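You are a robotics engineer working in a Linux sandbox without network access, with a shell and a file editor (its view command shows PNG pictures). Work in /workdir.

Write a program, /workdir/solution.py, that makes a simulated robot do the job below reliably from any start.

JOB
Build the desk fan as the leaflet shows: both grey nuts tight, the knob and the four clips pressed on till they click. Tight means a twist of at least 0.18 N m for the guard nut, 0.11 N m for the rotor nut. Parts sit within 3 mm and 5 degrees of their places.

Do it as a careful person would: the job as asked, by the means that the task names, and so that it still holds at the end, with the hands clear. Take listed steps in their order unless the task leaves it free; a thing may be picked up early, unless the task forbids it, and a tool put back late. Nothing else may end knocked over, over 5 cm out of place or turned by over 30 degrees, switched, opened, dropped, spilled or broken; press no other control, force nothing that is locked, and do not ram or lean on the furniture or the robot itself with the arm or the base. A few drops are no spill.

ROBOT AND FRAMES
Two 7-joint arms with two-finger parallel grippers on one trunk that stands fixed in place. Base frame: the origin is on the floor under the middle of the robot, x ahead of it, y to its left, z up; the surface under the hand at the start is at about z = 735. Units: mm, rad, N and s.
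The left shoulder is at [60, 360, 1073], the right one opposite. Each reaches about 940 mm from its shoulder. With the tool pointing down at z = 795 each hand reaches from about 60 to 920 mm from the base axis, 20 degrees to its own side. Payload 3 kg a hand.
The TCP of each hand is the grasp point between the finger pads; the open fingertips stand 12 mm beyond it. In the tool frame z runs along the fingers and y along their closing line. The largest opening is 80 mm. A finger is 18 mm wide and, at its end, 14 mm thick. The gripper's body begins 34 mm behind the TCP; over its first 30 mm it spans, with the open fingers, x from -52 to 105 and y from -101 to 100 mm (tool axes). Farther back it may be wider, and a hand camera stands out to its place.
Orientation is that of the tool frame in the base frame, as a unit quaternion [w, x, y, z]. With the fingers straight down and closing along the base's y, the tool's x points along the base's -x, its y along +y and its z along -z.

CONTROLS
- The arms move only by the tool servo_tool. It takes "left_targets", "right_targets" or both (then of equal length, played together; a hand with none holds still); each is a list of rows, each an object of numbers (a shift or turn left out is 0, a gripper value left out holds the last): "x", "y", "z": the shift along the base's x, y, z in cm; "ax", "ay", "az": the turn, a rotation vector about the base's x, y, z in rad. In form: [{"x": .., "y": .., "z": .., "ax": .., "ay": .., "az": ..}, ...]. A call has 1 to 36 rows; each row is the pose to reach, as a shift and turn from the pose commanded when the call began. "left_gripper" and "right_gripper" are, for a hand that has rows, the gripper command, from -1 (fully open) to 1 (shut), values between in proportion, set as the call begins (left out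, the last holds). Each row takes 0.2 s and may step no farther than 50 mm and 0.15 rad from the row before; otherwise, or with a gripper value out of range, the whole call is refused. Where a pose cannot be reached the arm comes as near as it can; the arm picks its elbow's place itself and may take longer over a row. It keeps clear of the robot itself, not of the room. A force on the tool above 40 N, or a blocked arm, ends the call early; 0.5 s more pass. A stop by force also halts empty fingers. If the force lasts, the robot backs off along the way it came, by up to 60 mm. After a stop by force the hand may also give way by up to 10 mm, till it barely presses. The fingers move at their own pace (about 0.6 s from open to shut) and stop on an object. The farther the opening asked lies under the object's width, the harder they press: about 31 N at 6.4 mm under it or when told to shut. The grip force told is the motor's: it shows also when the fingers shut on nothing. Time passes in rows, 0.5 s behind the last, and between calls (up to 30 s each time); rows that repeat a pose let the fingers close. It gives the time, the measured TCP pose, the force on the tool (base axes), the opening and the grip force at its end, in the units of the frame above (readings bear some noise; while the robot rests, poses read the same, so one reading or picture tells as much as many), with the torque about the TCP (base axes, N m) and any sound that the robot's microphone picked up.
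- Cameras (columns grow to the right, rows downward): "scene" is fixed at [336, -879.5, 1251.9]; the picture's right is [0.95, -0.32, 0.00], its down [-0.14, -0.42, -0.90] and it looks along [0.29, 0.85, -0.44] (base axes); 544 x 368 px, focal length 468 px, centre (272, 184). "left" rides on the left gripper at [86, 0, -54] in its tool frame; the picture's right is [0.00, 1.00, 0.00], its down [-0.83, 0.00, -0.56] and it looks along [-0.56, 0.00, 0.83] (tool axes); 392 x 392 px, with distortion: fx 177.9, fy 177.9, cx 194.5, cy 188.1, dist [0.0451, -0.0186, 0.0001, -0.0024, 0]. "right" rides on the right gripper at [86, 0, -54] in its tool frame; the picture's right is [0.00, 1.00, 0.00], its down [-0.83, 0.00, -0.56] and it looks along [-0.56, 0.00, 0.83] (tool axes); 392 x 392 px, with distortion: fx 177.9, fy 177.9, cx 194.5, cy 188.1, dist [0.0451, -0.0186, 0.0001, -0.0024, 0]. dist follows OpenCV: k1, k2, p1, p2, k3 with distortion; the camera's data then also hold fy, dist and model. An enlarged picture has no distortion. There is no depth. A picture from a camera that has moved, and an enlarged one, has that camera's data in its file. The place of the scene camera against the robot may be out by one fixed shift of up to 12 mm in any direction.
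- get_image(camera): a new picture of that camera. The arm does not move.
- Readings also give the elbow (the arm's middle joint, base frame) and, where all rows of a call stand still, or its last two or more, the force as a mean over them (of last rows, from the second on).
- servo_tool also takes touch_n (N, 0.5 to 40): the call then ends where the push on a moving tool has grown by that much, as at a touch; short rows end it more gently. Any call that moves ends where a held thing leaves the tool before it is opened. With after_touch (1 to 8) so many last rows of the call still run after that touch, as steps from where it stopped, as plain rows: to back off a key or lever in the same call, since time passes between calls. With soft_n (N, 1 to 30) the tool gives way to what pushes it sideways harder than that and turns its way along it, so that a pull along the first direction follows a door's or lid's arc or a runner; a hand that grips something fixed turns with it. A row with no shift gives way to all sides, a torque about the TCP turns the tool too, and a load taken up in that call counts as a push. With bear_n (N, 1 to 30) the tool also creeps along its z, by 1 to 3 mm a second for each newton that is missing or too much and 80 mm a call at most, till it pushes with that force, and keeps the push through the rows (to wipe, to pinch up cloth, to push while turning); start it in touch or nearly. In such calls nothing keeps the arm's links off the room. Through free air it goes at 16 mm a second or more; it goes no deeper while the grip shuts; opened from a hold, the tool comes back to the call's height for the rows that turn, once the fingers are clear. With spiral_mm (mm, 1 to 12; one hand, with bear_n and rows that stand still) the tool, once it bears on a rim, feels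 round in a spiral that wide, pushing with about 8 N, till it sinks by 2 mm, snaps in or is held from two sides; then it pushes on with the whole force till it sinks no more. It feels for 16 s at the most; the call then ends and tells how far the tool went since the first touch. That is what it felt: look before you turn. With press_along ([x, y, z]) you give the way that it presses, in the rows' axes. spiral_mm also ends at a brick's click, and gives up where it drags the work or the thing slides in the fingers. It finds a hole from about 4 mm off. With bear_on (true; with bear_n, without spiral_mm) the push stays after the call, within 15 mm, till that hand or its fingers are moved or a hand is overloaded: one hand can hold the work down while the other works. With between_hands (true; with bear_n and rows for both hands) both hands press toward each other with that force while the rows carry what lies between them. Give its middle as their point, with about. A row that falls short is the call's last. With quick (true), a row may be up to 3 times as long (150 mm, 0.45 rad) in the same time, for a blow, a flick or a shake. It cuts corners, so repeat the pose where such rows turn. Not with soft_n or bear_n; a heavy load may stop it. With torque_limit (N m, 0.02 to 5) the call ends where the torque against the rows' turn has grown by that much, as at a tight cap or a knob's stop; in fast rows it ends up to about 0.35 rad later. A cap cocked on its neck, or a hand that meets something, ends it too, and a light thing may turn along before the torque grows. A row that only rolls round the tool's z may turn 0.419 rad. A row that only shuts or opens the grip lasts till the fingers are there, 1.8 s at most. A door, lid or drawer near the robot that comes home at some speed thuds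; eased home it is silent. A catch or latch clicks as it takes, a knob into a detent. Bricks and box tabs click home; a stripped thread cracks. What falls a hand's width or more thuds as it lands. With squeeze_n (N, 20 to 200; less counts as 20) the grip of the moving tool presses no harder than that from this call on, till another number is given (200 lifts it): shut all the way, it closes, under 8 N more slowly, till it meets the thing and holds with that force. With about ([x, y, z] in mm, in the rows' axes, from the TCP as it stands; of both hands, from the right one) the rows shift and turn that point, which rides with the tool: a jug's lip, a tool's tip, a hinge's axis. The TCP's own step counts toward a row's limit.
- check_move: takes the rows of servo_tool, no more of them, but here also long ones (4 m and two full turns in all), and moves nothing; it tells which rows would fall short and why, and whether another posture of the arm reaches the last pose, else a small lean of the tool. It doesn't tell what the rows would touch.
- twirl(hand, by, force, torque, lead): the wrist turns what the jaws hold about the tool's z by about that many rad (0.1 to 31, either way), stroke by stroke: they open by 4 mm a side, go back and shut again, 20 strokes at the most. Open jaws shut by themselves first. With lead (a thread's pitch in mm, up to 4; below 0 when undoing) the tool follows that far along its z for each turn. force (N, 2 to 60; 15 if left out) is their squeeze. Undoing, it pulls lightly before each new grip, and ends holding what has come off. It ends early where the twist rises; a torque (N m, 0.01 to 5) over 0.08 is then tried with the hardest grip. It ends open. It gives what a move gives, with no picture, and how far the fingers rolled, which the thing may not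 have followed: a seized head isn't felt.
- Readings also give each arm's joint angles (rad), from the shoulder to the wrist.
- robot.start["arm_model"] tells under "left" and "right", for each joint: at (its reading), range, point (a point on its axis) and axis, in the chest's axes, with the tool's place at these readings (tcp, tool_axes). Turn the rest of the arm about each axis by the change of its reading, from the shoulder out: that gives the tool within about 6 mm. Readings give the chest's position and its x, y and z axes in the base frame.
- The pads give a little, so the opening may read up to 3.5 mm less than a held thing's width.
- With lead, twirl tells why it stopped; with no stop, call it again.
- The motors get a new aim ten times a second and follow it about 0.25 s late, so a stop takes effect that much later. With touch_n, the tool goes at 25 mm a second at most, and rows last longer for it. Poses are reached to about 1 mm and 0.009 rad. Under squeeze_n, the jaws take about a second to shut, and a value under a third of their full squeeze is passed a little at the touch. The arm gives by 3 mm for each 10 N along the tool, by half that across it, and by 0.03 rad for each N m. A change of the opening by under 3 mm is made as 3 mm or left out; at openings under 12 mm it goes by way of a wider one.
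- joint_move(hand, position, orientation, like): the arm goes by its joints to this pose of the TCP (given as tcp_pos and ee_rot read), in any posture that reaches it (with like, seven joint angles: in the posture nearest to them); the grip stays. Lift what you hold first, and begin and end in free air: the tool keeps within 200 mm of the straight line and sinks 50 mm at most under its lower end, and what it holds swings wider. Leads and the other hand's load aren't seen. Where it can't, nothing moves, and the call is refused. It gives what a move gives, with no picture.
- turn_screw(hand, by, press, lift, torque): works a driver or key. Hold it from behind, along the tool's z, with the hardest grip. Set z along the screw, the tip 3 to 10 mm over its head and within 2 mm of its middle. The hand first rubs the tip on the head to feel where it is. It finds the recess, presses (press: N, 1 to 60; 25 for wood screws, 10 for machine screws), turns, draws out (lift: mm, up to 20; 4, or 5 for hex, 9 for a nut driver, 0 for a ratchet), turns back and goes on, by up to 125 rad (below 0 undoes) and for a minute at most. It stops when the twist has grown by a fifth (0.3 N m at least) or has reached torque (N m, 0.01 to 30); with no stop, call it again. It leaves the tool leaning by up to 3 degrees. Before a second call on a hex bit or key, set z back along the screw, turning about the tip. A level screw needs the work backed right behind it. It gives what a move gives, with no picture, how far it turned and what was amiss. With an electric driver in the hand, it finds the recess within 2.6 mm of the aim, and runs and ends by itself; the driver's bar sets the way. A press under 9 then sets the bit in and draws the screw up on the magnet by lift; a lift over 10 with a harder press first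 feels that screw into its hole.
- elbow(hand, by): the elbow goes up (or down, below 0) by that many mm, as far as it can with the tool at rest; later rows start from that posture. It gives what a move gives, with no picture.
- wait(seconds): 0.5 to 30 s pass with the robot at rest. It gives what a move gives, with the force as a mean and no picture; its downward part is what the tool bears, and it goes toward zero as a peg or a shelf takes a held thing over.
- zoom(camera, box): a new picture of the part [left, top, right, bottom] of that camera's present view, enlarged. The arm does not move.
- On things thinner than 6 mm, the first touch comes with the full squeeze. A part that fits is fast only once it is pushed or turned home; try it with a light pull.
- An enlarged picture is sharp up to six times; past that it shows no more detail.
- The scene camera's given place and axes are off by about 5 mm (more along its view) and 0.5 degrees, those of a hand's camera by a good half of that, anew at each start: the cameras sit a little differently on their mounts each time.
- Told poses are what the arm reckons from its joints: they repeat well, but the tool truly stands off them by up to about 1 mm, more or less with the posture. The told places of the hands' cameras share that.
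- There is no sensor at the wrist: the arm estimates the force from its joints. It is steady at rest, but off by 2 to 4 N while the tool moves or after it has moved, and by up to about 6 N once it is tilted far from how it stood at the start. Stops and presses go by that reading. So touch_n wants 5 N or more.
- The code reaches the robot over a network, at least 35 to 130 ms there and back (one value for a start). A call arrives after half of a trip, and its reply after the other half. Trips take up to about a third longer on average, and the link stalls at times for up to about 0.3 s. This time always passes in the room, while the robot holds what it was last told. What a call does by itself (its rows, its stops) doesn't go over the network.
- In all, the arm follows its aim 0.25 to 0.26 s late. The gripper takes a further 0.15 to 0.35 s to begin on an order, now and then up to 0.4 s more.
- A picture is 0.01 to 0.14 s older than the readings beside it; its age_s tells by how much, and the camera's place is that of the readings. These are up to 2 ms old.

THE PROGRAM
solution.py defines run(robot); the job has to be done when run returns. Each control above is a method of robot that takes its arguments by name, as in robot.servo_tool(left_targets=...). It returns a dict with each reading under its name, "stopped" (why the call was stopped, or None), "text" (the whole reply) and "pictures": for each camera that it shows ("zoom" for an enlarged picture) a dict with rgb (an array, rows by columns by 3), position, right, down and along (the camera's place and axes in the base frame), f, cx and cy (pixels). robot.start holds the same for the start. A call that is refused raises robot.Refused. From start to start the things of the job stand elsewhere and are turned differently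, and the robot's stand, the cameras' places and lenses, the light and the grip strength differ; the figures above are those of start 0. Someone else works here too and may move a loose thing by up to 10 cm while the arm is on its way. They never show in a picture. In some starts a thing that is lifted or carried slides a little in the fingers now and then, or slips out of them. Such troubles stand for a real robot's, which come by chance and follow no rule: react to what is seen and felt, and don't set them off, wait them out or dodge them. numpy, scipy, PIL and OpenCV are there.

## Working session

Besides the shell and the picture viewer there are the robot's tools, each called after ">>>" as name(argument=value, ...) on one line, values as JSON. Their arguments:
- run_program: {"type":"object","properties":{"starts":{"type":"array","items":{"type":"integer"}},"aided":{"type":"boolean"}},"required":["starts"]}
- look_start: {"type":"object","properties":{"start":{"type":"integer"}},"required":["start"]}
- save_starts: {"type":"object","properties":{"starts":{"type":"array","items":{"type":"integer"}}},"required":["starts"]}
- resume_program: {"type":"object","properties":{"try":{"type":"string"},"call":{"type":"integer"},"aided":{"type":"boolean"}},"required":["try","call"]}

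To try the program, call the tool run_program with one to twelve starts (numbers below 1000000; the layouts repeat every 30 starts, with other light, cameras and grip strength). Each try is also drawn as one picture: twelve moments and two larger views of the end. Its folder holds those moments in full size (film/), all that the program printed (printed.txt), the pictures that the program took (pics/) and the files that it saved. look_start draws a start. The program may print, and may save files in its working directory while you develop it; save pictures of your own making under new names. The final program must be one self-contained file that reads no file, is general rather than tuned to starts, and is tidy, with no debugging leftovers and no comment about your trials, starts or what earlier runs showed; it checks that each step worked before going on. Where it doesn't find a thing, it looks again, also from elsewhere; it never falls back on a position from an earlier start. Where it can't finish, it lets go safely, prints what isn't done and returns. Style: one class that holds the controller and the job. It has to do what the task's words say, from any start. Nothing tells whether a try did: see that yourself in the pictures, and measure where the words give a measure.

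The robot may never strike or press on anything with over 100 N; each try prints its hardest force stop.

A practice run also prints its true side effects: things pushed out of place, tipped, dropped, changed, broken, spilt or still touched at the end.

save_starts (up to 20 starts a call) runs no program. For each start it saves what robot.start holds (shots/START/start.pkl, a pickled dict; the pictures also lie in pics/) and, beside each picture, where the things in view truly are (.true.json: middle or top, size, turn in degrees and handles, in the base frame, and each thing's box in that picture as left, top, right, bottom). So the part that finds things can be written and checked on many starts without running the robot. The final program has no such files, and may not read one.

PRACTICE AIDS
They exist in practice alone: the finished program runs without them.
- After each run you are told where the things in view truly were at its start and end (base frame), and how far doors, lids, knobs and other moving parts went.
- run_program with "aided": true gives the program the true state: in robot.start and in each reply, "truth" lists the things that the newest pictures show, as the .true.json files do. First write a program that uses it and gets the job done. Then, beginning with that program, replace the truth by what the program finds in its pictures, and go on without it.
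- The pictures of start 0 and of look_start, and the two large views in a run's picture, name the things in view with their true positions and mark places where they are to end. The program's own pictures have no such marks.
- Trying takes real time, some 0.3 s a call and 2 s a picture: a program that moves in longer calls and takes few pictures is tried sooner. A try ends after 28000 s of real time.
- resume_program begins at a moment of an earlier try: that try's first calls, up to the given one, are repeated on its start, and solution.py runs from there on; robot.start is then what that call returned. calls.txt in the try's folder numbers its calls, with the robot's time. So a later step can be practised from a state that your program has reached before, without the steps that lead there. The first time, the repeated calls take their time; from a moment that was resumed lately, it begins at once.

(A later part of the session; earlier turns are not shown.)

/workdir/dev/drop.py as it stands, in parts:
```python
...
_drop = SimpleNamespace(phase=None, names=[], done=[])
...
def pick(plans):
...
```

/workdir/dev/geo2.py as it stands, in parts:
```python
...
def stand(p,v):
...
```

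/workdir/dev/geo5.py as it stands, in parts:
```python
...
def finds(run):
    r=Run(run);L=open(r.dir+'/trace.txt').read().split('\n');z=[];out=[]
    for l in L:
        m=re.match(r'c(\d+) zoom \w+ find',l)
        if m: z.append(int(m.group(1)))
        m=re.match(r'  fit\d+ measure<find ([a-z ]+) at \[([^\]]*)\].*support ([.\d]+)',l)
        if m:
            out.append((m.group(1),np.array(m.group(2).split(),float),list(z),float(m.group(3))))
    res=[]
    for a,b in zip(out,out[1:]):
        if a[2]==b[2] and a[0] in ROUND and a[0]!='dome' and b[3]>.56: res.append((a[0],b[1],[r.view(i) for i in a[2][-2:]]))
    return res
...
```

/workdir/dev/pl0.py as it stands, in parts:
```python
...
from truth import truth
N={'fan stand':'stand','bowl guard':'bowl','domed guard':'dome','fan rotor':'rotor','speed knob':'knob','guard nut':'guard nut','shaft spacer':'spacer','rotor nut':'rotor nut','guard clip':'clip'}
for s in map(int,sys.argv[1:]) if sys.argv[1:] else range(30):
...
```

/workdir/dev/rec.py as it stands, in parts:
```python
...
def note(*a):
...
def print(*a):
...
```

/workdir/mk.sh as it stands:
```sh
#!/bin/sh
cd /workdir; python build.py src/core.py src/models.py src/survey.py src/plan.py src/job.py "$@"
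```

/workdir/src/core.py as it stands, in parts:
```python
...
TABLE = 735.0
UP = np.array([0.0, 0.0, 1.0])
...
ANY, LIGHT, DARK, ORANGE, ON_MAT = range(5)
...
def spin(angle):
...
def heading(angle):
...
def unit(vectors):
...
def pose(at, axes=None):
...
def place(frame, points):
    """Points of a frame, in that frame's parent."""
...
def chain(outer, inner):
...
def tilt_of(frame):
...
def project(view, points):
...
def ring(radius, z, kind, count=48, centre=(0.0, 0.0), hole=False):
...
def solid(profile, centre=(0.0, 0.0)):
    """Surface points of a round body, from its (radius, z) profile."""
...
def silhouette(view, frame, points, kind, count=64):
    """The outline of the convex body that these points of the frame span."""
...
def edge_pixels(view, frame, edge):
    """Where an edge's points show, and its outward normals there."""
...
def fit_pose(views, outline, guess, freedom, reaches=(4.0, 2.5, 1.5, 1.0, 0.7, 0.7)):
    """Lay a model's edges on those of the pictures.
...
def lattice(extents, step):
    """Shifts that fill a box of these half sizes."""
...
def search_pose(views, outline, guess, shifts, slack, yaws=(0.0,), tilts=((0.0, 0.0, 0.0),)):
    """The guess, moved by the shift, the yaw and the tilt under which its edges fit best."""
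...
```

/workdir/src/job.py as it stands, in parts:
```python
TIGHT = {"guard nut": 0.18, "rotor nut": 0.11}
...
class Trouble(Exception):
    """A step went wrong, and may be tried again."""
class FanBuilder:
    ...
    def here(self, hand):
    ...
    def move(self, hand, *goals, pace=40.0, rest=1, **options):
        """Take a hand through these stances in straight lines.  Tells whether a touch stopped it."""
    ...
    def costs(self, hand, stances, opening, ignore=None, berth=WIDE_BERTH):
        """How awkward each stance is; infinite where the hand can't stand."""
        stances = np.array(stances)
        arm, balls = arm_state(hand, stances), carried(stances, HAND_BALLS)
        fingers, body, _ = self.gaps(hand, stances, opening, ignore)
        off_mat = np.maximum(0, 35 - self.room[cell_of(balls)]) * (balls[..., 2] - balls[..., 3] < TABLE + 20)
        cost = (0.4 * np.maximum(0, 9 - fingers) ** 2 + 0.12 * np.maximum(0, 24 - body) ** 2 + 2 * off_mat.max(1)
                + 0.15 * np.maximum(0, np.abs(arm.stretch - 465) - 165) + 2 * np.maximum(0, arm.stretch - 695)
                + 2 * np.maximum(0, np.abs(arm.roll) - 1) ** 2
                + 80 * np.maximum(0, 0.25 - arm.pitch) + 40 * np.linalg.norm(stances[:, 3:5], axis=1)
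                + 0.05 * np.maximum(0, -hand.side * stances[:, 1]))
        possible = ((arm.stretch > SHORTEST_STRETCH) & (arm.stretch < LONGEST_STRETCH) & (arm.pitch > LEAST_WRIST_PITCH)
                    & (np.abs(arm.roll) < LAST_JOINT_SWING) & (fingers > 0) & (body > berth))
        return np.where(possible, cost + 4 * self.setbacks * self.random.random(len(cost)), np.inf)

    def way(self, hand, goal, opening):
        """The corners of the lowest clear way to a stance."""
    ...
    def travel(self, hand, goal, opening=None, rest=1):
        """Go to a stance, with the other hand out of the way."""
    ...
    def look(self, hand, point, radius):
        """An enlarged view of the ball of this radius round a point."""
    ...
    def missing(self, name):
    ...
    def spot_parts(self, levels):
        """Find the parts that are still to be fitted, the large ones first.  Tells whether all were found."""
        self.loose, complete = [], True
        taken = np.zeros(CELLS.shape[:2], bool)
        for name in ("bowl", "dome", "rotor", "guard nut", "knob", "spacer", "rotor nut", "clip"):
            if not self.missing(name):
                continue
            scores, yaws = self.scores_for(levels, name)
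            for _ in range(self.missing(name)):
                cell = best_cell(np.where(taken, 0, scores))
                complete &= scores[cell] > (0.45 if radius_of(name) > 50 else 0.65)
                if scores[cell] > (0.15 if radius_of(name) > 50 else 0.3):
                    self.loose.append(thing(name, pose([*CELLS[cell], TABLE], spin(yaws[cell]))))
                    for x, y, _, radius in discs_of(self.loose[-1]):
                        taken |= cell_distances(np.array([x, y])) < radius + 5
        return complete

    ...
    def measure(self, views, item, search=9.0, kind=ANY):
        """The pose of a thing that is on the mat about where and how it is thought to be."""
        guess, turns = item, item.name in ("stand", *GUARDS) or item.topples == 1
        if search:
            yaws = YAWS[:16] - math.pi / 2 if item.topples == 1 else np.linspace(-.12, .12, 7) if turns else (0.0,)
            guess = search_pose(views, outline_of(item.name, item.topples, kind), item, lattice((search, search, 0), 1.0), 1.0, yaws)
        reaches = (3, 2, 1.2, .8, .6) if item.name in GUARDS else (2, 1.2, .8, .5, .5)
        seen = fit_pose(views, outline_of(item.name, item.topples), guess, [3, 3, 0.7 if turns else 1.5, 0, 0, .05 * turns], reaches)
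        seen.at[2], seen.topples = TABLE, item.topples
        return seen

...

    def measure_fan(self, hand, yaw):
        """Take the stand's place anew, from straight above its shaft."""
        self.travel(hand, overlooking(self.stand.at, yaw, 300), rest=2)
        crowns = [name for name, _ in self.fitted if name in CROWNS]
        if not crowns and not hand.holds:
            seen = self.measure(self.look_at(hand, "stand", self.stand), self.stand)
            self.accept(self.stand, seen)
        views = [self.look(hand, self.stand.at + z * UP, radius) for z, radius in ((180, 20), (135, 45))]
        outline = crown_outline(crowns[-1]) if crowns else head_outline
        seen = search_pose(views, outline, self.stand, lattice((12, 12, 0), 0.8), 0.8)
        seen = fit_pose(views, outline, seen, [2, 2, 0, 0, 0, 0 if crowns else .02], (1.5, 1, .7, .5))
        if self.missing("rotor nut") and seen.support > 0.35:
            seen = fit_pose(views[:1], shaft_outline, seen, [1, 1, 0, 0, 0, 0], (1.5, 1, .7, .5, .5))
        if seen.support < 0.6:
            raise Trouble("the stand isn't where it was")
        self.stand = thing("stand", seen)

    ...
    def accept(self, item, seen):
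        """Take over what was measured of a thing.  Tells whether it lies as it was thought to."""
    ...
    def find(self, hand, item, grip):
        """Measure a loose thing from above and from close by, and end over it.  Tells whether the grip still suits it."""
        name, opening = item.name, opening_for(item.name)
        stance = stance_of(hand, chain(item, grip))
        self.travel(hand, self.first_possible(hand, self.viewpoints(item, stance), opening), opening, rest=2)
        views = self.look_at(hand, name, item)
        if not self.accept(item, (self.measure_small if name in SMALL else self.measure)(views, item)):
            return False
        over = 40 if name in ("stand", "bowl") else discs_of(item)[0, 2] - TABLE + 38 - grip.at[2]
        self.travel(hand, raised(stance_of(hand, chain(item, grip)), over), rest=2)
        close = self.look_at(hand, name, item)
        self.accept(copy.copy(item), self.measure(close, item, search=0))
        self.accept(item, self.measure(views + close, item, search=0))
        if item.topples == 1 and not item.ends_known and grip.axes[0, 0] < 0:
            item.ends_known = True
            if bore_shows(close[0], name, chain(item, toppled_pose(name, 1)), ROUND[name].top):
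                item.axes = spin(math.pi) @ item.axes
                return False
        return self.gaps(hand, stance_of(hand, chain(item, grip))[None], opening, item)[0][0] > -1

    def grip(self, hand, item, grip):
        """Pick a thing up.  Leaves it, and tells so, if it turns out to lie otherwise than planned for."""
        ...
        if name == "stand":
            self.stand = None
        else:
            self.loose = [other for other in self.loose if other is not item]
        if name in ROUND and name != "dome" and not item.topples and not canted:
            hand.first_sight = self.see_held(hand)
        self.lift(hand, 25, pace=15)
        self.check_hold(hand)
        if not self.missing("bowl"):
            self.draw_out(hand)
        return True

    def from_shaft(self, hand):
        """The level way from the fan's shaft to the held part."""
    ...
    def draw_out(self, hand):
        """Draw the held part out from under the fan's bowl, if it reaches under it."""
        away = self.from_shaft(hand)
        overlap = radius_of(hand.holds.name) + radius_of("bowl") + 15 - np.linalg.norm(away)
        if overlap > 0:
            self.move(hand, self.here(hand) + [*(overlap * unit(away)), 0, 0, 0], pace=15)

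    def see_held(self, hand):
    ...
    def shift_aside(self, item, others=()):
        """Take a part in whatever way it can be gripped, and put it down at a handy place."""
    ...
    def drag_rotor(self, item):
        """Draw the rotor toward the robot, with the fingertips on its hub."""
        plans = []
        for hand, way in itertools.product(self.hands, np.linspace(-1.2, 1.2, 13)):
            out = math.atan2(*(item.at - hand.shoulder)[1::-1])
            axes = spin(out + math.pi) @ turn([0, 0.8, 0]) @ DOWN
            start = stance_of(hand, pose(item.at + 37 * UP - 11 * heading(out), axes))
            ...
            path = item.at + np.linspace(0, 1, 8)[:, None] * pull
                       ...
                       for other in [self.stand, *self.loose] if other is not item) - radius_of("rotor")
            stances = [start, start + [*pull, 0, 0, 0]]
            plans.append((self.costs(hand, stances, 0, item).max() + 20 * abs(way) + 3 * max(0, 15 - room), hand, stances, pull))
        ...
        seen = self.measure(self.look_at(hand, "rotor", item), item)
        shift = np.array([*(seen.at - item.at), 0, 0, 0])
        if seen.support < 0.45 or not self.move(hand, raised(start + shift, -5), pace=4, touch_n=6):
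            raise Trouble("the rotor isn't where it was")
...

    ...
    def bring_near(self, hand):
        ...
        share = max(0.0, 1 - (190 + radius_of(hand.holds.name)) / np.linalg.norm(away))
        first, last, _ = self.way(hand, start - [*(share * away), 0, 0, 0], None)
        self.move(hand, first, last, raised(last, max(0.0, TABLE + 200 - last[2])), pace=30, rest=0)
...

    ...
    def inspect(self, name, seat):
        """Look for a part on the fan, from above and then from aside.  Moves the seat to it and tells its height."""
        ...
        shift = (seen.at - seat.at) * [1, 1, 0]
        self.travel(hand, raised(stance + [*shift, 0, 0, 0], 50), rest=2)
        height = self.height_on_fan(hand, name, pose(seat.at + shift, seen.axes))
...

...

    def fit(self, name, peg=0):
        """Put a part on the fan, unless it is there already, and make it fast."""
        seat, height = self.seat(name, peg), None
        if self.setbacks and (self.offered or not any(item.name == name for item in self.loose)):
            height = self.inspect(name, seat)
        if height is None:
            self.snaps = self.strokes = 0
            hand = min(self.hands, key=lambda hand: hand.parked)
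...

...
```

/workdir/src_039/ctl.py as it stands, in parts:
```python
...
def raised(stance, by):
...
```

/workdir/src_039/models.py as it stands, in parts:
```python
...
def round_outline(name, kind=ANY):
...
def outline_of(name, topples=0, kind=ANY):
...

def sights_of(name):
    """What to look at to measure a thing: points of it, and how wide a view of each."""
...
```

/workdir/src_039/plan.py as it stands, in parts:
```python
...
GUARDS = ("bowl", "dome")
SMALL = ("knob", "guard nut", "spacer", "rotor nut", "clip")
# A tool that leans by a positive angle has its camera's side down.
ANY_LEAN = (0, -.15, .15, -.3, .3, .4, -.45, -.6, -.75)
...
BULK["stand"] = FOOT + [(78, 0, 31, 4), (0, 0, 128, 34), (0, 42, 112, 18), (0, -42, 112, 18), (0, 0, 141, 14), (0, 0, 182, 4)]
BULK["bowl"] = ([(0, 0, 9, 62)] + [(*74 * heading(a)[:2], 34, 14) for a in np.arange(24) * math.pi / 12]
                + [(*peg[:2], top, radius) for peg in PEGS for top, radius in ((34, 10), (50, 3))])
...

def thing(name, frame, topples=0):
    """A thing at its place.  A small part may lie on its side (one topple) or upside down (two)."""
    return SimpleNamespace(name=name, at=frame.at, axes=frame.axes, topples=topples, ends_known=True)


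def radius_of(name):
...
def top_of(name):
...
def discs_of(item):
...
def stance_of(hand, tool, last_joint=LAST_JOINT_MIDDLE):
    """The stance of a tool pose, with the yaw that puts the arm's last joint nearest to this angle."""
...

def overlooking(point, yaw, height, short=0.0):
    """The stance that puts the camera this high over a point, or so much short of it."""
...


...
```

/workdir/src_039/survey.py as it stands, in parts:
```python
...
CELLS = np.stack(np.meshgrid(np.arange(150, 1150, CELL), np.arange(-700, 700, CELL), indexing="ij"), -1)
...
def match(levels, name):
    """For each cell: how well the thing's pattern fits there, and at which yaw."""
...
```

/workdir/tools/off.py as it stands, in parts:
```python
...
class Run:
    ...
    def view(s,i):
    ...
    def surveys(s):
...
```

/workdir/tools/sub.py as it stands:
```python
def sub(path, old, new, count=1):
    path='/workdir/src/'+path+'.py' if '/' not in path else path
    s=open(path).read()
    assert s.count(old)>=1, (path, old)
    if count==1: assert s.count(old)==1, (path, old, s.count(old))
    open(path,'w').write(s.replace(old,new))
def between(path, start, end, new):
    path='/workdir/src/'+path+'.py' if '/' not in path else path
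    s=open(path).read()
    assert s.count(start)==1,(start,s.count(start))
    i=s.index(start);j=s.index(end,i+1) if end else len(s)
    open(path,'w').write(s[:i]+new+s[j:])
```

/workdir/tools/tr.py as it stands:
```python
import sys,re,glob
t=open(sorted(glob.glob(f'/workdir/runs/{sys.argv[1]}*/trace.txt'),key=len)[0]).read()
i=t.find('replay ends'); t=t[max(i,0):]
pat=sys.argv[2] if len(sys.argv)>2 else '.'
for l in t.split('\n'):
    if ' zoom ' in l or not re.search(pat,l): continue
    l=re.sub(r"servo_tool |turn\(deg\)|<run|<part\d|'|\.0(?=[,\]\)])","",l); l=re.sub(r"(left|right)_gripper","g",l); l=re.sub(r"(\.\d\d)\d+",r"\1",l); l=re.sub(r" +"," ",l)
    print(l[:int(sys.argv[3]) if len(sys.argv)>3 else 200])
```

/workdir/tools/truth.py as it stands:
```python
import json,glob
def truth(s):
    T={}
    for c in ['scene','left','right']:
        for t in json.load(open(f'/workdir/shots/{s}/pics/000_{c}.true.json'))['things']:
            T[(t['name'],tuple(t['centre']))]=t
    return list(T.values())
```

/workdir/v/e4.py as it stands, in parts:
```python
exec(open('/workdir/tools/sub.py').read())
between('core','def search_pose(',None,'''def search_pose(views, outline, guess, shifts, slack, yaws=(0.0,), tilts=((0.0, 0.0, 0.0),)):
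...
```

```bash
cd /workdir && grep -h CWD runs/040_start111/trace.txt; for s in 111 112 113 114 115 116 117 118 119 120 121 122; do echo "== $s"; python - $s <<'E'
import sys,re,pickle,glob
import numpy as np
s=sys.argv[1];L=open(f'/workdir/runs/040_start{s}/trace.txt').read().split('\n')
N={'bowl':'bowl guard','dome':'domed guard','spacer':'shaft spacer','rotor':'fan rotor'}
for i,l in enumerate(L):
    if l.startswith('DROP'):
        name=re.match(r'DROP (.*) (offer|measure\w+)',l).group(1);t=N.get(name,name)
        nxt=[x.strip() for x in L[i:] if x.strip().startswith('TRUE '+t)]
        print(re.sub(r' +',' ',l),'->',' ; '.join(x[5+len(t):] for x in nxt[:3]))
print([l for l in L if l.startswith('SURVEY')][-1][:200])
E
done
```

```text
== 111
DROP bowl measure_fan row 8 of 11 at [-16.26 -50.68 206.22] ->  [ 303 -269  760] yaw 37 tilt 0
SURVEY [('stand', 349, -105), ('bowl', 302, -267), ('dome', 495, -337), ('rotor', 785, 170), ('guard nut', 757, -125), ('spacer', 762, -55), ('rotor nut', 720, -305), ('clip', 532, -197), ('clip', 660
== 112
DROP guard nut measure_fan row 4 of 6 at [104.16 11.13 218.8 ] ->  [509  -3 882] yaw -91 tilt 90
DROP spacer offer row 2 of 4 at [-10.18 -26.87 209.4 ] ->  [408 -26 868] yaw -71 tilt 0
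DROP rotor nut offer row 2 of 4 at [ 25.91 10.36 209.6 ] ->  [ 380 -579 1034] yaw 161 tilt 1 ;  [ 400 -174 1054] yaw 161 tilt 1 ;  [ 580 -174 1054] yaw 161 tilt 1
SURVEY [('stand', 418, 0), ('dome', 515, -217), ('rotor', 747, 185), ('rotor nut', 627, -465), ('clip', 785, -317), ('clip', 775, -27), ('clip', 680, -320), ('clip', 675, -40)]
== 113
DROP rotor nut offer row 0 of 4 at [ 54.47 67.67 230.7 ] ->  [428 160 743] yaw -143 tilt 180
DROP dome offer row 6 of 9 at [ 38.47 -63.92 200.72] ->  [436 -78 760] yaw -102 tilt 176
SURVEY [('stand', 347, 67), ('dome', 635, -620), ('rotor nut', 427, 160), ('clip', 740, -17), ('clip', 762, -87), ('clip', 685, -242), ('clip', 705, -490)]
== 114
DROP bowl offer row 0 of 4 at [ -20.29 -117.05 205.19] ->  [ 355 -207  766] yaw -130 tilt 9
SURVEY [('stand', 393, -85), ('bowl', 355, -205), ('dome', 572, -200), ('rotor', 785, 282), ('guard nut', 745, -125), ('spacer', 802, -87), ('rotor nut', 797, 65), ('clip', 540, 0), ('clip', 662, -327
== 115
DROP guard nut measure_fan row 3 of 9 at [ 96.23 -37.84 198.8 ] ->  [715 -34 741] yaw -111 tilt 180
DROP spacer measure_fan row 3 of 6 at [ 96.92 -43.32 214.7 ] ->  [518  22 739] yaw -151 tilt 180
DROP rotor nut offer row 0 of 4 at [-60.12 59.77 230.5 ] ->  [368  89 769] yaw -135 tilt 90
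SURVEY [('stand', 392, 74), ('dome', 480, -205), ('rotor', 877, 202), ('guard nut', 712, -32), ('spacer', 517, 22), ('rotor nut', 582, -467), ('clip', 740, -215), ('clip', 730, 77), ('clip', 725, -275
== 116
DROP rotor nut offer row 1 of 4 at [ 2.34 58.28 220.8 ] ->  [419  40 873] yaw 59 tilt 2
DROP dome offer row 4 of 9 at [ 84.61 -121.56 194.36] ->  [ 529 -273  759] yaw -156 tilt 180
SURVEY [('stand', 420, 1), ('dome', 635, -622), ('rotor nut', 625, -467), ('clip', 797, -65), ('clip', 792, -250), ('clip', 787, -305), ('clip', 742, -270)]
== 117
DROP bowl measure_fan row 3 of 11 at [116.59 129.21 195.56] ->  [486  99 762] yaw -78 tilt 3
SURVEY [('stand', 363, -40), ('bowl', 487, 100), ('dome', 535, -222), ('rotor', 865, 280), ('guard nut', 712, -165), ('spacer', 742, 97), ('rotor nut', 740, -42), ('clip', 685, -272), ('clip', 785, -3
== 118
DROP guard nut offer row 0 of 4 at [ 83.31 18.8 227.7 ] ->  [446 -31 871] yaw 141 tilt 3
DROP spacer offer row 0 of 4 at [-61.67 59.31 231.2 ] -> 
DROP rotor nut measure_fan row 2 of 9 at [130.92 -6.8 195.31] -> 
DROP rotor offer row 1 of 4 at [-59.04 -1.41 211.71] -> 
SURVEY [('stand', 408, -41), ('dome', 467, -262), ('rotor', 442, -125), ('rotor nut', 517, -42), ('clip', 742, -392), ('clip', 715, 55), ('clip', 635, -150), ('clip', 725, -262)]
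== 119
DROP rotor nut offer row 0 of 4 at [ 74.16 -42.05 230.86] ->  [ 698 -155  743] yaw 5 tilt 0 ;  [ 720 -133  743] yaw -2 tilt 0
DROP dome offer row 6 of 11 at [ 66.62 -87.96 203.36] ->  [ 607 -207  759] yaw 97 tilt 180
SURVEY [('stand', 421, 1), ('dome', 635, -620), ('rotor nut', 720, -132), ('clip', 792, -180), ('clip', 705, -17), ('clip', 807, -322), ('clip', 852, -317)]
== 120
DROP bowl offer row 1 of 5 at [ 87.93 20.01 204.29] ->  [518 -12 760] yaw -57 tilt 0
SURVEY [('stand', 369, -67), ('bowl', 520, -12), ('dome', 507, -320), ('rotor', 732, 127), ('guard nut', 690, -375), ('spacer', 700, -82), ('rotor nut', 752, -335), ('clip', 660, -147), ('clip', 762, 
== 121
DROP guard nut offer row 1 of 4 at [-41.26 39.46 218.7 ] ->  [319 -63 871] yaw 90 tilt 3
DROP spacer offer row 1 of 4 at [-22.73 -52.07 220.8 ] ->  [ 329 -130  869] yaw 168 tilt 6
DROP rotor nut offer row 0 of 4 at [-79.41 31.43 230.7 ] ->  [104   1 148] yaw -179 tilt 180
SURVEY [('stand', 346, -89), ('dome', 570, -242), ('rotor', 755, 260), ('rotor nut', 535, -470), ('clip', 790, -322), ('clip', 797, -72), ('clip', 490, 0), ('clip', 702, -290)]
== 122
DROP rotor nut offer row 2 of 4 at [-17.93 -22.27 209.7 ] ->  [372 -52 873] yaw -84 tilt 173
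DROP dome offer row 4 of 9 at [ 57.67 -117.55 194.23] ->  [ 379 -265  759] yaw -83 tilt 180
SURVEY [('stand', 411, -21), ('dome', 635, -615), ('rotor nut', 632, -515), ('clip', 725, -320), ('clip', 730, -242), ('clip', 880, -375), ('clip', 740, -22)]
```

```bash
cd /workdir && python tools/tr.py 040_start112 "." 210 | awk '/DROP rotor nut/{f=1} f' | cut -c1-190 | grep -v "^ fit\|SHOT" | head -40
```

```text
DROP rotor nut offer row 2 of 4 at [ 25.91 10.36 209.6 ]
c229 t=320.9 r n=6 {g: 0.17} travel<offer<put_on | [419.4, 0.4, 949.3] F [0.3, -1.5, -0.5] M [0.12, 0.03, 0.02] w 32.6 0.1 | 
PRINT the rotor nut slipped out of the fingers (made)
c230 t=322.6 r n=4 {g: -0.21} let_go<shots<<module> | [419.4, 0.4, 949.3] F [0.3, -1.5, -0.5] M [0.12, 0.01, 0.03] w 48.6 0.0 | 
c231 t=323.8 r n=3 lift<let_go<shots | [419.1, 0.3, 975.1] F [0, -2.9, -1.3] M [0.26, -0.05, -0.07] w 48.6 0.0 | 
c232 t=327.8 r n=17 travel<travel<park | [379.9, -589.7, 1039.9] F [1.6, -1.8, -0.8] M [0.32, 0.19, -0.03] w 48.6 0.1 | 
c233 t=332.2 l n=19 {g: -1.0} travel<travel<shots | [459.2, -0.6, 1067] F [0.1, 0.1, -0.3] M [0.12, 0.06, 0.08] w 80.0 0.1 | 
 TRUE rotor nut [ 380 -579 1034] yaw 161 tilt 1
c236 t=334.5 l n=7 {g: -1.0} travel<travel<shots | [435.6, -80.2, 1065.4] F [0.6, -0.5, 0.1] M [0.06, 0.07, -0.1] w 80.0 0.1 | 
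c239 t=337.0 l n=8 {g: -1.0} travel<travel<shots | [433.5, 79.9, 1066.7] F [-0.5, -0.3, 0.8] M [0.08, -0.09, 0] w 80.0 0.1 | 
c242 t=339.3 l n=7 {g: -1.0} travel<travel<shots | [355.3, -0.2, 1065.7] F [0.7, -2, -0.4] M [0.22, 0.23, -0.07] w 80.0 0.0 | 
c245 t=341.1 elbow l n=0 {by: 200} raise_elbow<travel<travel | [355.4, -0.1, 1065.9] F [0.3, -1.6, -0.4] M [0.18, 0.05, -0.01] w 80.0 0.0 | left hand out of reach, approached as far as the a
c246 t=343.5 l n=9 {g: -1.0} travel<travel<shots | [544.7, -0.6, 1065.3] F [-0.8, -1.8, -2] M [0.14, -0.1, 0.03] w 80.0 0.0 | 
c249 t=349.1 l n=21 {g: -0.42} travel<travel<find | [719.2, 206.1, 852.9] F [0.4, -3.5, -1] M [0.35, 0.07, -0.06] w 56.9 0.2 | 
c250 t=351.1 l n=7 {g: -0.42} travel<travel<find | [755.4, 248.2, 811.5] F [-1.4, -1.8, 0] M [0.05, -0.26, 0.02] w 56.9 0.0 | 
c252 t=353.1 l n=6 travel<travel<find | [816.2, 238.7, 795.4] F [-0.7, -0.9, 0] M [0.02, -0.17, -0.09] w 56.9 0.0 | 
c254 t=355.7 l n=9 {touch_n: 12} grip<take<put_on | [815.9, 237.9, 761.8] F [-0.6, -1.7, -0.9] M [0.11, -0.05, 0.05] w 56.9 0.0 | 
c255 t=357.9 l n=6 {g: 1.0} grip<take<put_on | [815.9, 237.9, 761.9] F [-0.4, -1.8, -0.9] M [0.11, -0.04, 0.06] w 38.4 36.5 | 
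 HELD rotor [-1.28 -0.12 26.8 ] model [-0.16 0. 26.8 ] tilt 3.9
c257 t=359.2 l n=3 lift<grip<take | [815.6, 237.5, 786.5] F [-0.2, -0.8, -2.1] M [0.08, 0.03, -0.17] w 38.4 37.2 | 
 TRUE fan rotor [812 240 771] yaw -171 tilt 0 rel [-3.95 -1.94 15.49]
 HELD rotor [-1.25 -0.16 26.8 ] model [-0.16 0. 26.8 ] tilt 3.9
c259 t=360.9 l n=13 bring_near<put_on<<module> | [706.1, 172.4, 787] F [-1.2, -0.5, -0.4] M [0.01, 0.01, 0.04] w 20.3 0.1 | STOP stopped in row 6 (left hand): the held thing left the tool; t
PRINT the rotor slipped out of the fingers
c260 t=362.7 l n=4 {g: 0.09} let_go<shots<<module> | [706.2, 172.1, 787.3] F [-1.8, -0.9, 0.6] M [0.09, -0.12, 0] w 36.0 0.0 | 
c261 t=364.1 l n=4 lift<let_go<shots | [706, 172, 827.3] F [-0.1, -0.3, -1.3] M [0.05, -0.04, -0.1] w 36.0 0.0 | 
c262 t=369.6 l n=21 {g: -1.0} travel<travel<shots | [500.9, 28.5, 1025.9] F [1, -2.1, 0] M [0.26, 0.12, 0.05] w 79.7 0.1 | 
c263 t=371.6 l n=7 {g: -1.0} travel<travel<shots | [459.8, 0, 1065.7] F [0.1, -0.3, 0.7] M [0.19, 0.04, 0] w 79.7 0.0 | 
 TRUE fan rotor [742 188 746] yaw -166 tilt 0
c266 t=373.9 l n=7 {g: -1.0} travel<travel<shots | [434.8, -80.4, 1066.2] F [-0.7, -0.8, -0.2] M [0.16, -0.01, -0.08] w 79.7 0.0 | 
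c269 t=376.5 l n=9 {g: -1.0} travel<travel<shots | [434.6, 79.7, 1066.3] F [-1.8, -1, -1.3] M [0.08, -0.29, -0.18] w 79.7 0.2 | 
c272 t=378.8 l n=7 {g: -1.0} travel<travel<shots | [354.5, -0.8, 1065.7] F [0.7, -2.1, 0.5] M [0.22, 0.13, -0.04] w 79.7 0.1 | 
c275 t=381.5 l n=9 {g: -1.0} travel<travel<shots | [544.9, 0.1, 1065.7] F [0, -1.2, 0.1] M [0.12, 0.02, -0.02] w 79.7 0.0 | 
c278 t=384.3 l n=10 {g: -1.0} travel<travel<survey_views | [399.5, 200.1, 1060.3] F [-0.2, -1.4, 0.6] M [0.07, -0.15, -0.01] w 79.7 0.0 | 
c281 t=386.8 l n=8 {g: -1.0} travel<travel<survey_views | [580.7, 200, 1059.5] F [0.3, -1.5, 0.8] M [0.11, -0.01, -0.08] w 79.7 0.0 | 
c284 t=389.3 l n=8 {g: -1.0} travel<travel<survey_views | [759.5, 199.6, 1060.4] F [0.1, -1.8, -0.6] M [0.17, 0.1, -0.1] w 79.7 0.1 | 
c287 t=393.4 l n=16 travel<travel<park | [379.6, 590.3, 1040] F [-0.9, -1.7, -1.2] M [0.22, -0.19, -0.06] w 79.7 0.0 | 
c288 t=397.0 r n=13 {g: -1.0} travel<travel<survey_views | [399.9, -200.4, 1059.9] F [-0.3, -3.4, 0] M [0.6, -0.05, -0.17] w 79.6 0.1 | 
 TRUE rotor nut [ 400 -174 1054] yaw 161 tilt 1
c291 t=399.4 r n=8 {g: -1.0} travel<travel<survey_views | [580.4, -199.9, 1059.7] F [0, -1.6, -0.5] M [0.02, -0.13, -0.16] w 79.6 0.2 | 
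```

```bash
cd /workdir && cat > dev/sh0.py <<'E'
exec(open('/workdir/tools/off.py').read())
import re
def shots(run):
    r=Run(run);t=open(r.dir+'/trace.txt').read()
    idx=[int(m) for m in re.findall(r'SHOT \S+ \S+ (\d+)',t)]
    return r,[idx[k:k+5] for k in range(0,len(idx),5)]
def truth_at(r,i):
    T={}
    for n,_,x in r.L[:i+1]:
        for t in x.get('truth') or []: T[t['name']]=t
    return T
if __name__=='__main__':
    ims=[]
    for a in sys.argv[1:]:
        run,k,j,w=a.split(':');r,S=shots(run);v=r.view(S[int(k)][int(j)]+int(w));ims.append((255*(v.rgb/255.)**.7).astype(np.uint8));print(a,v.rgb.shape)
    ims=[cv2.resize(i,(420,420)) for i in ims];ims+=[0*ims[0]]*(-len(ims)%3)
    cv2.imwrite('v/a.png',np.vstack([np.hstack(ims[k:k+3]) for k in range(0,len(ims),3)])[...,::-1])
E
python dev/sh0.py 040_start112:1:0:1 040_start121:1:0:1 040_start116:0:0:1 040_start122:0:0:1 040_start114:0:0:0 040_start118:3:0:0
```

```text
040_start112:1:0:1 (392, 392, 3)
040_start121:1:0:1 (392, 392, 3)
040_start116:0:0:1 (392, 392, 3)
040_start122:0:0:1 (392, 392, 3)
040_start114:0:0:0 (392, 392, 3)
040_start118:3:0:0 (392, 392, 3)
```

View /workdir/v/a.png

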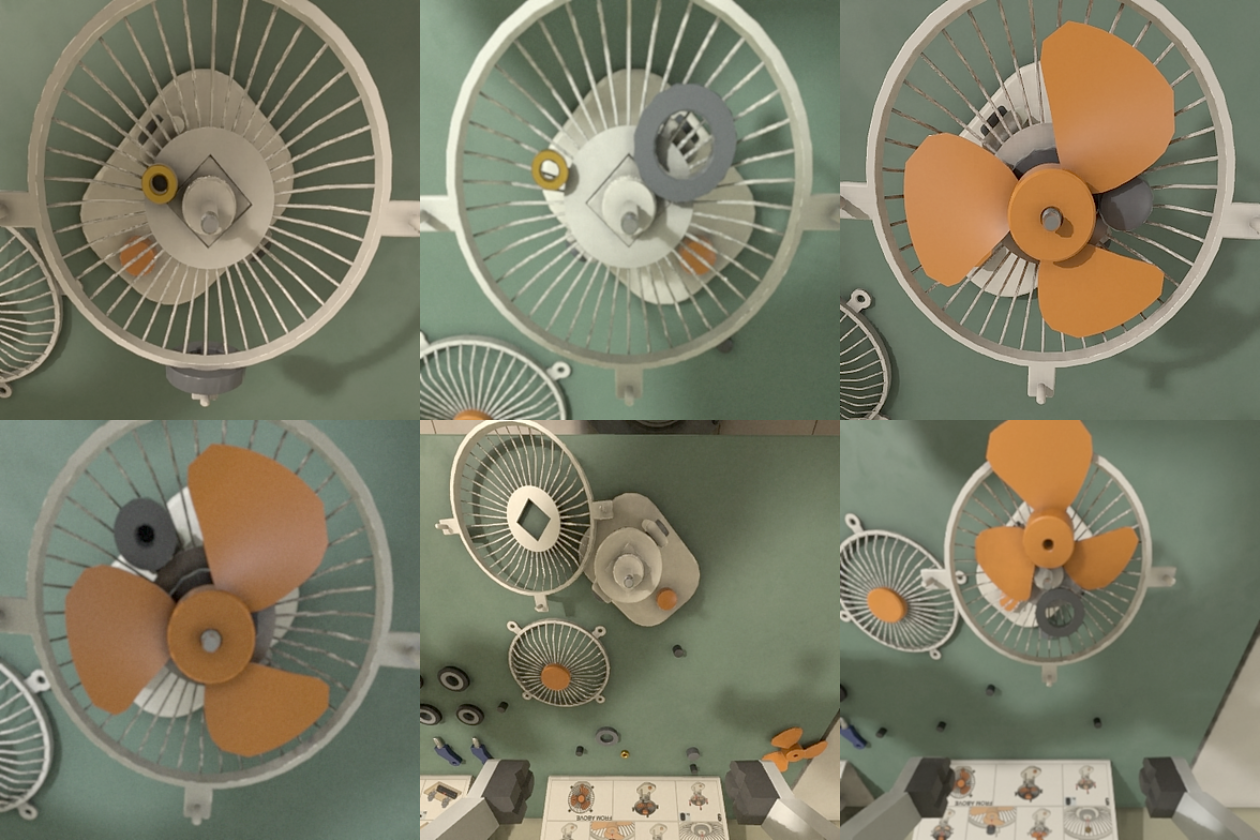

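```bash
cd /workdir && cat > v/e5.py <<'E'
exec(open('/workdir/tools/sub.py').read())
sub('models','''def sights_of(name):''','''def bare_guard_outline(name):
    """A guard's outline without what shows its yaw."""
    def outline(view, frame):
        if name == "bowl":
            return np.vstack([silhouette(view, frame, solid([(86, 24), (86, 34)]), LIGHT), ring(35, 4, LIGHT, 24)])
        return np.vstack([silhouette(view, frame, solid([(86, 0), (86, 4)]), LIGHT, 32),
                          round_outline("dome", ORANGE)(view, frame)[::2]])
    return outline


def fit_askew(views, name, guess, extents, lean):
    """The pose of a part that lies within these extents of a guess, and leans by up to this angle."""
    guard, orange = name in ("bowl", "dome"), name in ("rotor", "spacer")
    rough = bare_guard_outline(name) if guard else round_outline(name, ORANGE if orange else DARK)
    step = 4.0 if guard else 3.0 if lean else 1.5
    tilts = [tilt for tilt in lattice((lean, lean, 0), 0.12 if guard else 0.24) if np.linalg.norm(tilt) <= lean]
    seen = search_pose(views, rough, guess, lattice(extents, step), 0.7 * step, tilts=tilts)
    seen = fit_pose(views, rough, seen, [4, 4, 4 if lean else 1, .03 + lean / 3, .03 + lean / 3, 0], (1.5 * step, step, 2, 1.2))
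    if guard:
        seen = search_pose(views, outline_of(name), seen, np.zeros((1, 3)), 1.5, np.arange(-.8, .8, .02))
    return fit_pose(views, outline_of(name), seen, [2, 2, 2, .04, .04, .04 * guard], (2.5, 1.5, 1, .7, .6))


def sights_of(name):''')
E
python v/e5.py && cat > dev/ak0.py <<'E'
__name__='x';exec(open('/workdir/dev/sh0.py').read())
AMISS={"bowl": (135, (72,72,24), .5), "dome": (168, (40,40,12), .3), "rotor": (145, (60,60,15), .5)}
NN={v:k for k,v in N.items()}
ims=[]
def show(views,name,seen):
    for v in views[:2]:
        im=(255*(v.rgb/255.)**.7).astype(np.uint8).copy();px,_=edge_pixels(v,seen,outline_of(name)(v,seen))
        for p in px: cv2.circle(im,tuple(np.round(p*16).astype(int)),14,(255,0,0),-1,cv2.LINE_AA,4)
        ims.append(cv2.resize(im,(320,320)))
for run,k,name,w in [('040_start112',1,'spacer',1),('040_start112',1,'guard nut',1),('040_start121',1,'spacer',1),('040_start121',1,'guard nut',1),('040_start118',0,'guard nut',1),('040_start116',0,'rotor nut',1),('040_start122',0,'rotor nut',1),('040_start118',3,'rotor',1),('040_start118',3,'spacer',1),('040_start113',0,'rotor nut',1),('040_start115',1,'spacer',1),('040_start115',1,'guard nut',1),('040_start115',1,'rotor',1),('040_start113',1,'dome',0),('040_start120',0,'bowl',0),('040_start114',0,'bowl',2),('040_start117',0,'bowl',2),('040_start111',0,'bowl',2)]:
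    r,S=shots(run);T=truth_at(r,S[k][-1]+1);t=T['fan stand'];sh=np.array(t['centre'])-25*heading(math.radians(t['yaw']-90));sh[2]=TABLE
    z,ext,lean=AMISS.get(name,(130,(64,64,0),0));guess=pose(sh+z*UP);tt=T[NN[name]]
    if w==2: views=[r.view(S[k][0])];guess=pose([*tt['centre'][:2],TABLE+8]);ext=(12,12,8);lean=.3
    else: views=[r.view(S[k][j]+w) for j in (1,2)]
    t0=time.time();seen=fit_askew(views,name,guess,ext,lean)
    c=place(seen,[0,0,top_of(name)/2])
    print(run,name,'sup %.2f'%seen.support,c,'tilt %.0f'%math.degrees(tilt_of(seen)),'| true',tt['centre'],tt['tilt'],'%.1fs'%(time.time()-t0),flush=True)
    if seen.support>.5 and name in('rotor','bowl'): show(views,name,seen)
r=Run('039_start108');idx=r.surveys()[2];vs=[r.view(i) for i in idx];T=truth_at(r,idx[-1]);c=np.array([426,2,TABLE+135.])
vs=sorted(vs,key=lambda v:np.abs(project(v,c)-196).max())[:2];print([v.at for v in vs])
t0=time.time();seen=fit_askew(vs,'bowl',pose(c),*AMISS['bowl'][1:]);print('108',seen.support,place(seen,[0,0,25]),math.degrees(tilt_of(seen)),T['bowl guard']['centre'],T['bowl guard']['tilt'],time.time()-t0);show(vs,'bowl',seen)
ims+=[0*ims[0]]*(-len(ims)%4);cv2.imwrite('v/a.png',np.vstack([np.hstack(ims[k:k+4]) for k in range(0,len(ims),4)])[...,::-1])
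E
python dev/ak0.py
```

```text
040_start112 spacer sup 0.92 [408.81 -25.57 868.56] tilt 1 | true [408.0, -26.0, 868.0] 0 0.3s
040_start112 guard nut sup 0.45 [478.15 -11.71 871.94] tilt 2 | true [509.0, -3.0, 882.0] 90 0.2s
040_start121 spacer sup 0.82 [ 330.33 -130.21  869.26] tilt 1 | true [329.0, -130.0, 869.0] 6 0.2s
040_start121 guard nut sup 0.77 [319.85 -63.74 870.62] tilt 2 | true [319.0, -63.0, 871.0] 3 0.2s
040_start118 guard nut sup 0.78 [445.04 -30.1  870.89] tilt 2 | true [446.0, -31.0, 871.0] 3 0.2s
040_start116 rotor nut sup 0.35 [450.96  64.03 873.75] tilt 1 | true [419.0, 40.0, 873.0] 2 0.2s
040_start122 rotor nut sup 0.55 [372.36 -51.11 875.05] tilt 2 | true [372.0, -52.0, 873.0] 173 0.2s
040_start118 rotor sup 0.69 [378.07 -39.62 888.1 ] tilt 19 | true [819.0, 201.0, 746.0] 0 5.8s
040_start118 spacer sup 0.51 [ 426.28 -102.62  870.38] tilt 0 | true [-1233.0, 1588.0, 10.0] 58 0.2s
040_start113 rotor nut sup 0.46 [405.02  11.18 872.97] tilt 0 | true [428.0, 160.0, 743.0] 180 0.2s
040_start115 spacer sup 0.49 [447.86  65.04 869.22] tilt 0 | true [518.0, 22.0, 739.0] 180 0.2s
040_start115 guard nut sup 0.41 [444.06 115.64 869.93] tilt 1 | true [715.0, -34.0, 741.0] 180 0.2s
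040_start115 rotor sup 0.42 [417.38  13.64 904.31] tilt 34 | true [939.0, 249.0, 746.0] 0 5.6s
040_start113 dome sup 0.51 [346.79  66.24 914.68] tilt 1 | true [436.0, -78.0, 760.0] 176 1.3s
040_start120 bowl sup 0.30 [378.53 -72.74 890.59] tilt 16 | true [518.0, -12.0, 760.0] 0 19.9s
040_start114 bowl sup 0.97 [ 355.42 -207.39  768.55] tilt 11 | true [355.0, -207.0, 766.0] 9 0.2s
040_start117 bowl sup 0.93 [484.36  97.56 765.31] tilt 4 | true [486.0, 99.0, 762.0] 3 0.2s
040_start111 bowl sup 0.97 [ 302.31 -267.99  760.02] tilt 0 | true [303.0, -269.0, 760.0] 0 0.2s
[array([ 312.17,  199.69, 1117.72]), array([ 311.65, -203.28, 1117.6 ])]
108 0.6783042394014963 [444.75   8.47 892.62] 22.691857252632577 [445.0, 10.0, 892.0] 24 21.463406562805176
```

```bash
cd /workdir && cat > v/e6.py <<'E'
exec(open('/workdir/tools/sub.py').read())
sub('plan','''def thing(name, frame, topples=0):
    """A thing at its place.  A small part may lie on its side (one topple) or upside down (two)."""
    return SimpleNamespace(name=name, at=frame.at, axes=frame.axes, topples=topples, ends_known=True)
''','''def thing(name, frame, topples=0, sure=True):
    """A thing at its place.  A small part may lie on its side (one topple) or upside down (two)."""
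    return SimpleNamespace(name=name, at=frame.at, axes=frame.axes, topples=topples, sure=sure, ends_known=True)


def off_mat(item):
    """Whether a thing lies on something, or leans against it."""
    return item.at[2] > TABLE + 1
''')
sub('plan','''BULK["bowl"] = ([(0, 0, 9, 62)] +''','''BULK["bowl"] = ([(0, 0, 4, 62)] +''')
sub('plan','''# A tool that leans by a positive''','''# Where a part may lie when it has fallen on the fan: its height, how far from there, and how much it may lean.
FALLS = {"bowl": (135, (72, 72, 24), 0.5), "dome": (168, (40, 40, 12), 0.3), "rotor": (145, (60, 60, 15), 0.5),
         **dict.fromkeys(("guard nut", "spacer", "rotor nut"), (130, (64, 64, 0), 0.0))}
# A tool that leans by a positive''')
sub('plan','''def overlooking(''','''def shifted(stance, by):
    return stance + [*by, 0, 0, 0]


def overlooking(''')
sub('job','''        off_mat = np.maximum(0, 35''','''        beyond = np.maximum(0, 35''')
sub('job','''2 * off_mat.max(1)''','''2 * beyond.max(1)''')
sub('job','''                complete &= scores[cell] > (0.45 if radius_of(name) > 50 else 0.65)
                if scores[cell] > (0.15 if radius_of(name) > 50 else 0.3):
                    self.loose.append(thing(name, pose([*CELLS[cell], TABLE], spin(yaws[cell]))))
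''','''                least, plain = (0.15, 0.45) if radius_of(name) > 50 else (0.3, 0.65)
                complete &= scores[cell] > plain
                if scores[cell] > least:
                    self.loose.append(thing(name, pose([*CELLS[cell], TABLE], spin(yaws[cell])), sure=scores[cell] > plain))
''')
sub('job','''        """The pose of a thing that is on the mat about where and how it is thought to be."""
        guess, turns''','''        """The pose of a thing that lies about where and how it is thought to."""
        if off_mat(item):
            seen = fit_pose(views, outline_of(item.name), item, [2, 2, 1, .02, .02, .03 * (item.name in GUARDS)], (3, 2, 1.2, .8, .6))
            seen.topples = 0
            return seen
        guess, turns''')
sub('job','''    def measure_fan(self, hand, yaw):''','''    def measure_guard(self, views, item):
        """The same for a guard, which may lean on the stand's foot."""
        seen = self.measure(views, item)
        if seen.support < 0.8:
            leaning = fit_askew(views, item.name, pose(item.at + 8 * UP, item.axes), (12, 12, 8), 0.3)
            if leaning.support > seen.support + 0.1 and off_mat(leaning):
                seen, seen.topples = leaning, 0
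        return seen

    def measure_fan(self, hand, yaw):''')
sub('job','''        if not self.accept(item, (self.measure_small if name in SMALL else self.measure)(views, item)):
            return False
        over = 40 if name in ("stand", "bowl") else discs_of(item)[0, 2] - TABLE + 38 - grip.at[2]
        self.travel(hand, raised(stance_of(hand, chain(item, grip)), over), rest=2)
''','''        measure = self.measure_small if name in SMALL else self.measure_guard if name in GUARDS else self.measure
        if not self.accept(item, (self.measure if off_mat(item) else measure)(views, item)):
            return False
        over = 40 if name in ("stand", "bowl") else discs_of(item)[0, 2] - item.at[2] + 38 - grip.at[2]
        self.travel(hand, shifted(stance_of(hand, chain(item, grip)), over * item.axes[:, 2]), rest=2)
''')
sub('job','''        if not self.missing("bowl"):
            self.draw_out(hand)
''','''        if self.stand and item.at[2] < TABLE + 50:
            self.draw_out(hand)
''')
sub('job','''        """Draw the held part out from under the fan's bowl, if it reaches under it."""
        away = self.from_shaft(hand)
        overlap = radius_of(hand.holds.name) + radius_of("bowl") + 15 - np.linalg.norm(away)
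        if overlap > 0:
            self.move(hand, self.here(hand) + [*(overlap * unit(away)), 0, 0, 0], pace=15)
''','''        """Draw the held part out from under the fan's head or bowl, if it reaches under them."""
        away, overhang = self.from_shaft(hand), 60 if self.missing("bowl") else radius_of("bowl")
        overlap = radius_of(hand.holds.name) + overhang + 15 - np.linalg.norm(away)
        if overlap > 0:
            self.move(hand, shifted(self.here(hand), overlap * unit(away)), pace=15)
''')
sub('job','''self.way(hand, start - [*(share * away), 0, 0, 0], None)''','''self.way(hand, shifted(start, -share * away), None)''')
sub('job','''stances = [start, start + [*pull, 0, 0, 0]]''','''stances = [start, shifted(start, pull)]''')
sub('job','''        shift = np.array([*(seen.at - item.at), 0, 0, 0])
        if seen.support < 0.45 or not self.move(hand, raised(start + shift, -5), pace=4, touch_n=6):''','''        if seen.support < 0.45 or not self.move(hand, shifted(start, seen.at - item.at - 5 * UP), pace=4, touch_n=6):''')
sub('job','''raised(stance + [*shift, 0, 0, 0], 50)''','''shifted(stance, shift + 50 * UP)''')
sub('job','''    def fit(self, name, peg=0):
        """Put a part on the fan, unless it is there already, and make it fast."""
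        seat, height = self.seat(name, peg), None
        if self.setbacks and (self.offered or not any(item.name == name for item in self.loose)):
            height = self.inspect(name, seat)
        if height is None:
''','''    def retrieve(self, name):
        """Look whether a part has fallen on the fan, and if so put it back on the mat."""
        if name == "rotor nut":  # the blades would hide it
            self.fitted.remove(("rotor", 0))
            self.loose.append(thing("rotor", self.seat("rotor")))
            self.shift_aside(self.loose[-1])
        hand, views = min(self.hands, key=lambda hand: hand.parked), []
        z, extents, lean = FALLS[name]
        middle = self.stand.at + z * UP
        for aside in (-80, 80):
            self.travel(hand, overlooking(self.stand.at + [0, aside, 0], 0.0, 385, 70), opening=80, rest=2)
            views.append(self.look(hand, middle, extents[0] + radius_of(name) + 15))
        seen = fit_askew(views, name, pose(middle, self.stand.axes), extents, lean)
        if seen.support > 0.6:
            self.loose = [item for item in self.loose if item.name != name] + [thing(name, seen)]
            self.shift_aside(self.loose[-1])
            raise Trouble(f"the {name} lay amiss on the fan")

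    def whereabouts(self, name, seat):
        """After a setback: the height of a part over its seat if it is on its post, else None."""
        if not self.offered and any(item.name == name and item.sure for item in self.loose):
            return None
        height = self.inspect(name, seat)
        if name in FALLS and (height is None or height > 2 and name not in TIGHT):
            self.offered = False
            if not any(item.name == name and item.sure for item in self.loose):
                self.retrieve(name)
        return height

    def fit(self, name, peg=0):
        """Put a part on the fan, unless it is there already, and make it fast."""
        if name == "rotor nut" and self.missing("rotor"):
            self.fit("rotor")
        seat = self.seat(name, peg)
        height = self.whereabouts(name, seat) if self.setbacks else None
        if height is None:
            if name == "rotor nut" and self.missing("rotor"):
                self.fit("rotor")
''')
E
python v/e6.py && grep -n "def fit(" -A32 src/job.py
```

```text
879:    def fit(self, name, peg=0):
880-        """Put a part on the fan, unless it is there already, and make it fast."""
881-        if name == "rotor nut" and self.missing("rotor"):
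882-            self.fit("rotor")
883-        seat = self.seat(name, peg)
884-        height = self.whereabouts(name, seat) if self.setbacks else None
885-        if height is None:
886-            if name == "rotor nut" and self.missing("rotor"):
887-                self.fit("rotor")
888-            self.snaps = self.strokes = 0
889-            hand = min(self.hands, key=lambda hand: hand.parked)
890-            if name in ("spacer", "dome"):  # the stand may have turned while the nut was twisted
891-                self.measure_pegs(hand)
892-            elif self.setbacks and self.missing("bowl"):
893-                self.measure_fan(hand, 0.0)
894-            hand, seat = self.put_on(name, peg)
895-            height = self.height_on_fan(hand, name, seat)
896-        if height is None:
897-            raise Trouble(f"the {name} isn't on the fan")
898-        if name in TIGHT:
899-            height = self.tighten(name, seat)
900-        elif name in ("knob", "clip"):
901-            height = self.height_on_fan(self.press(name, seat), name, seat)
902-        if height is None or height > 2:
903-            raise Trouble(f"the {name} isn't down on its seat")
904-        self.fitted.append((name, peg))
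905-        self.offered, self.snaps, self.strokes = False, 0, 0
906-
907-    def prepare(self):
908-        for hand in self.hands:
909-            calibrated = self.calibrate(hand)
910-            self.park(hand)
911-            if not calibrated:
```

```bash
cd /workdir && cat > v/e7.py <<'E'
exec(open('/workdir/tools/sub.py').read())
sub('job','''        if name == "rotor nut" and self.missing("rotor"):
            self.fit("rotor")
        seat = self.seat(name, peg)
''','''        seat = self.seat(name, peg)
''')
sub('job','''        if name == "rotor nut":  # the blades would hide it
''','''        if name == "rotor nut" and not self.missing("rotor"):  # the blades would hide it
''')
between('job','    def whereabouts(self, name, seat):','    def fit(self, name','''    def whereabouts(self, name, seat):
        """After a setback: the height of a part over its seat if it is on its post, else None."""
        on_mat = any(item.name == name and item.sure for item in self.loose)
        height = self.inspect(name, seat) if self.offered or not on_mat else None
        if height is None or height > 2 and name not in (*TIGHT, "knob", "clip"):
            self.offered = False
            if name in FALLS and not on_mat:
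                self.retrieve(name)
        return height

''')
E
python v/e7.py && cat > dev/t4.py <<'E'

# experiment: the whole job, with drops made on the way over the fan
_drop.names = list(pick([["bowl", "rotor nut"], ["guard nut", "clip"], ["spacer", "clip", "clip"], ["rotor", "clip"]]))
note("PLAN", _drop.names)
E
./mk.sh dev/rec.py dev/drop.py dev/t4.py && for n in dome bowl; do echo $n; grep -h "height_on_fan $n\|inspect.* $n" runs/03[789]_*/trace.txt | sed -E 's/.*support //' | sort -n | tr '\n' ' '; echo; done; grep -n "_drop.names\|reach = " dev/drop.py
```

```text
built
dome
0.61 0.64 0.64 0.64 0.66 0.66 0.66 0.66 0.67 0.68 0.68 0.69 0.69 0.71 0.71 0.71 0.71 0.71 0.72 0.72 0.72 0.73 0.74 0.74 0.75 0.75 0.75 0.79 
bowl
0.65 0.66 0.71 0.71 0.73 0.73 0.74 0.75 0.75 0.76 0.76 0.76 0.76 0.77 0.77 0.77 0.77 0.77 0.78 0.78 0.78 0.78 0.79 0.79 0.80 0.81 0.81 0.81 0.82 0.83 
9:    if hand.holds and hand.holds.name in _drop.names and caller in ("measure_fan", "measure_post", "offer"):
14:            _drop.names.remove(name); _drop.phase = None; _drop.done.append(name)
17:            reach = 150 if name in GUARDS else 100
```

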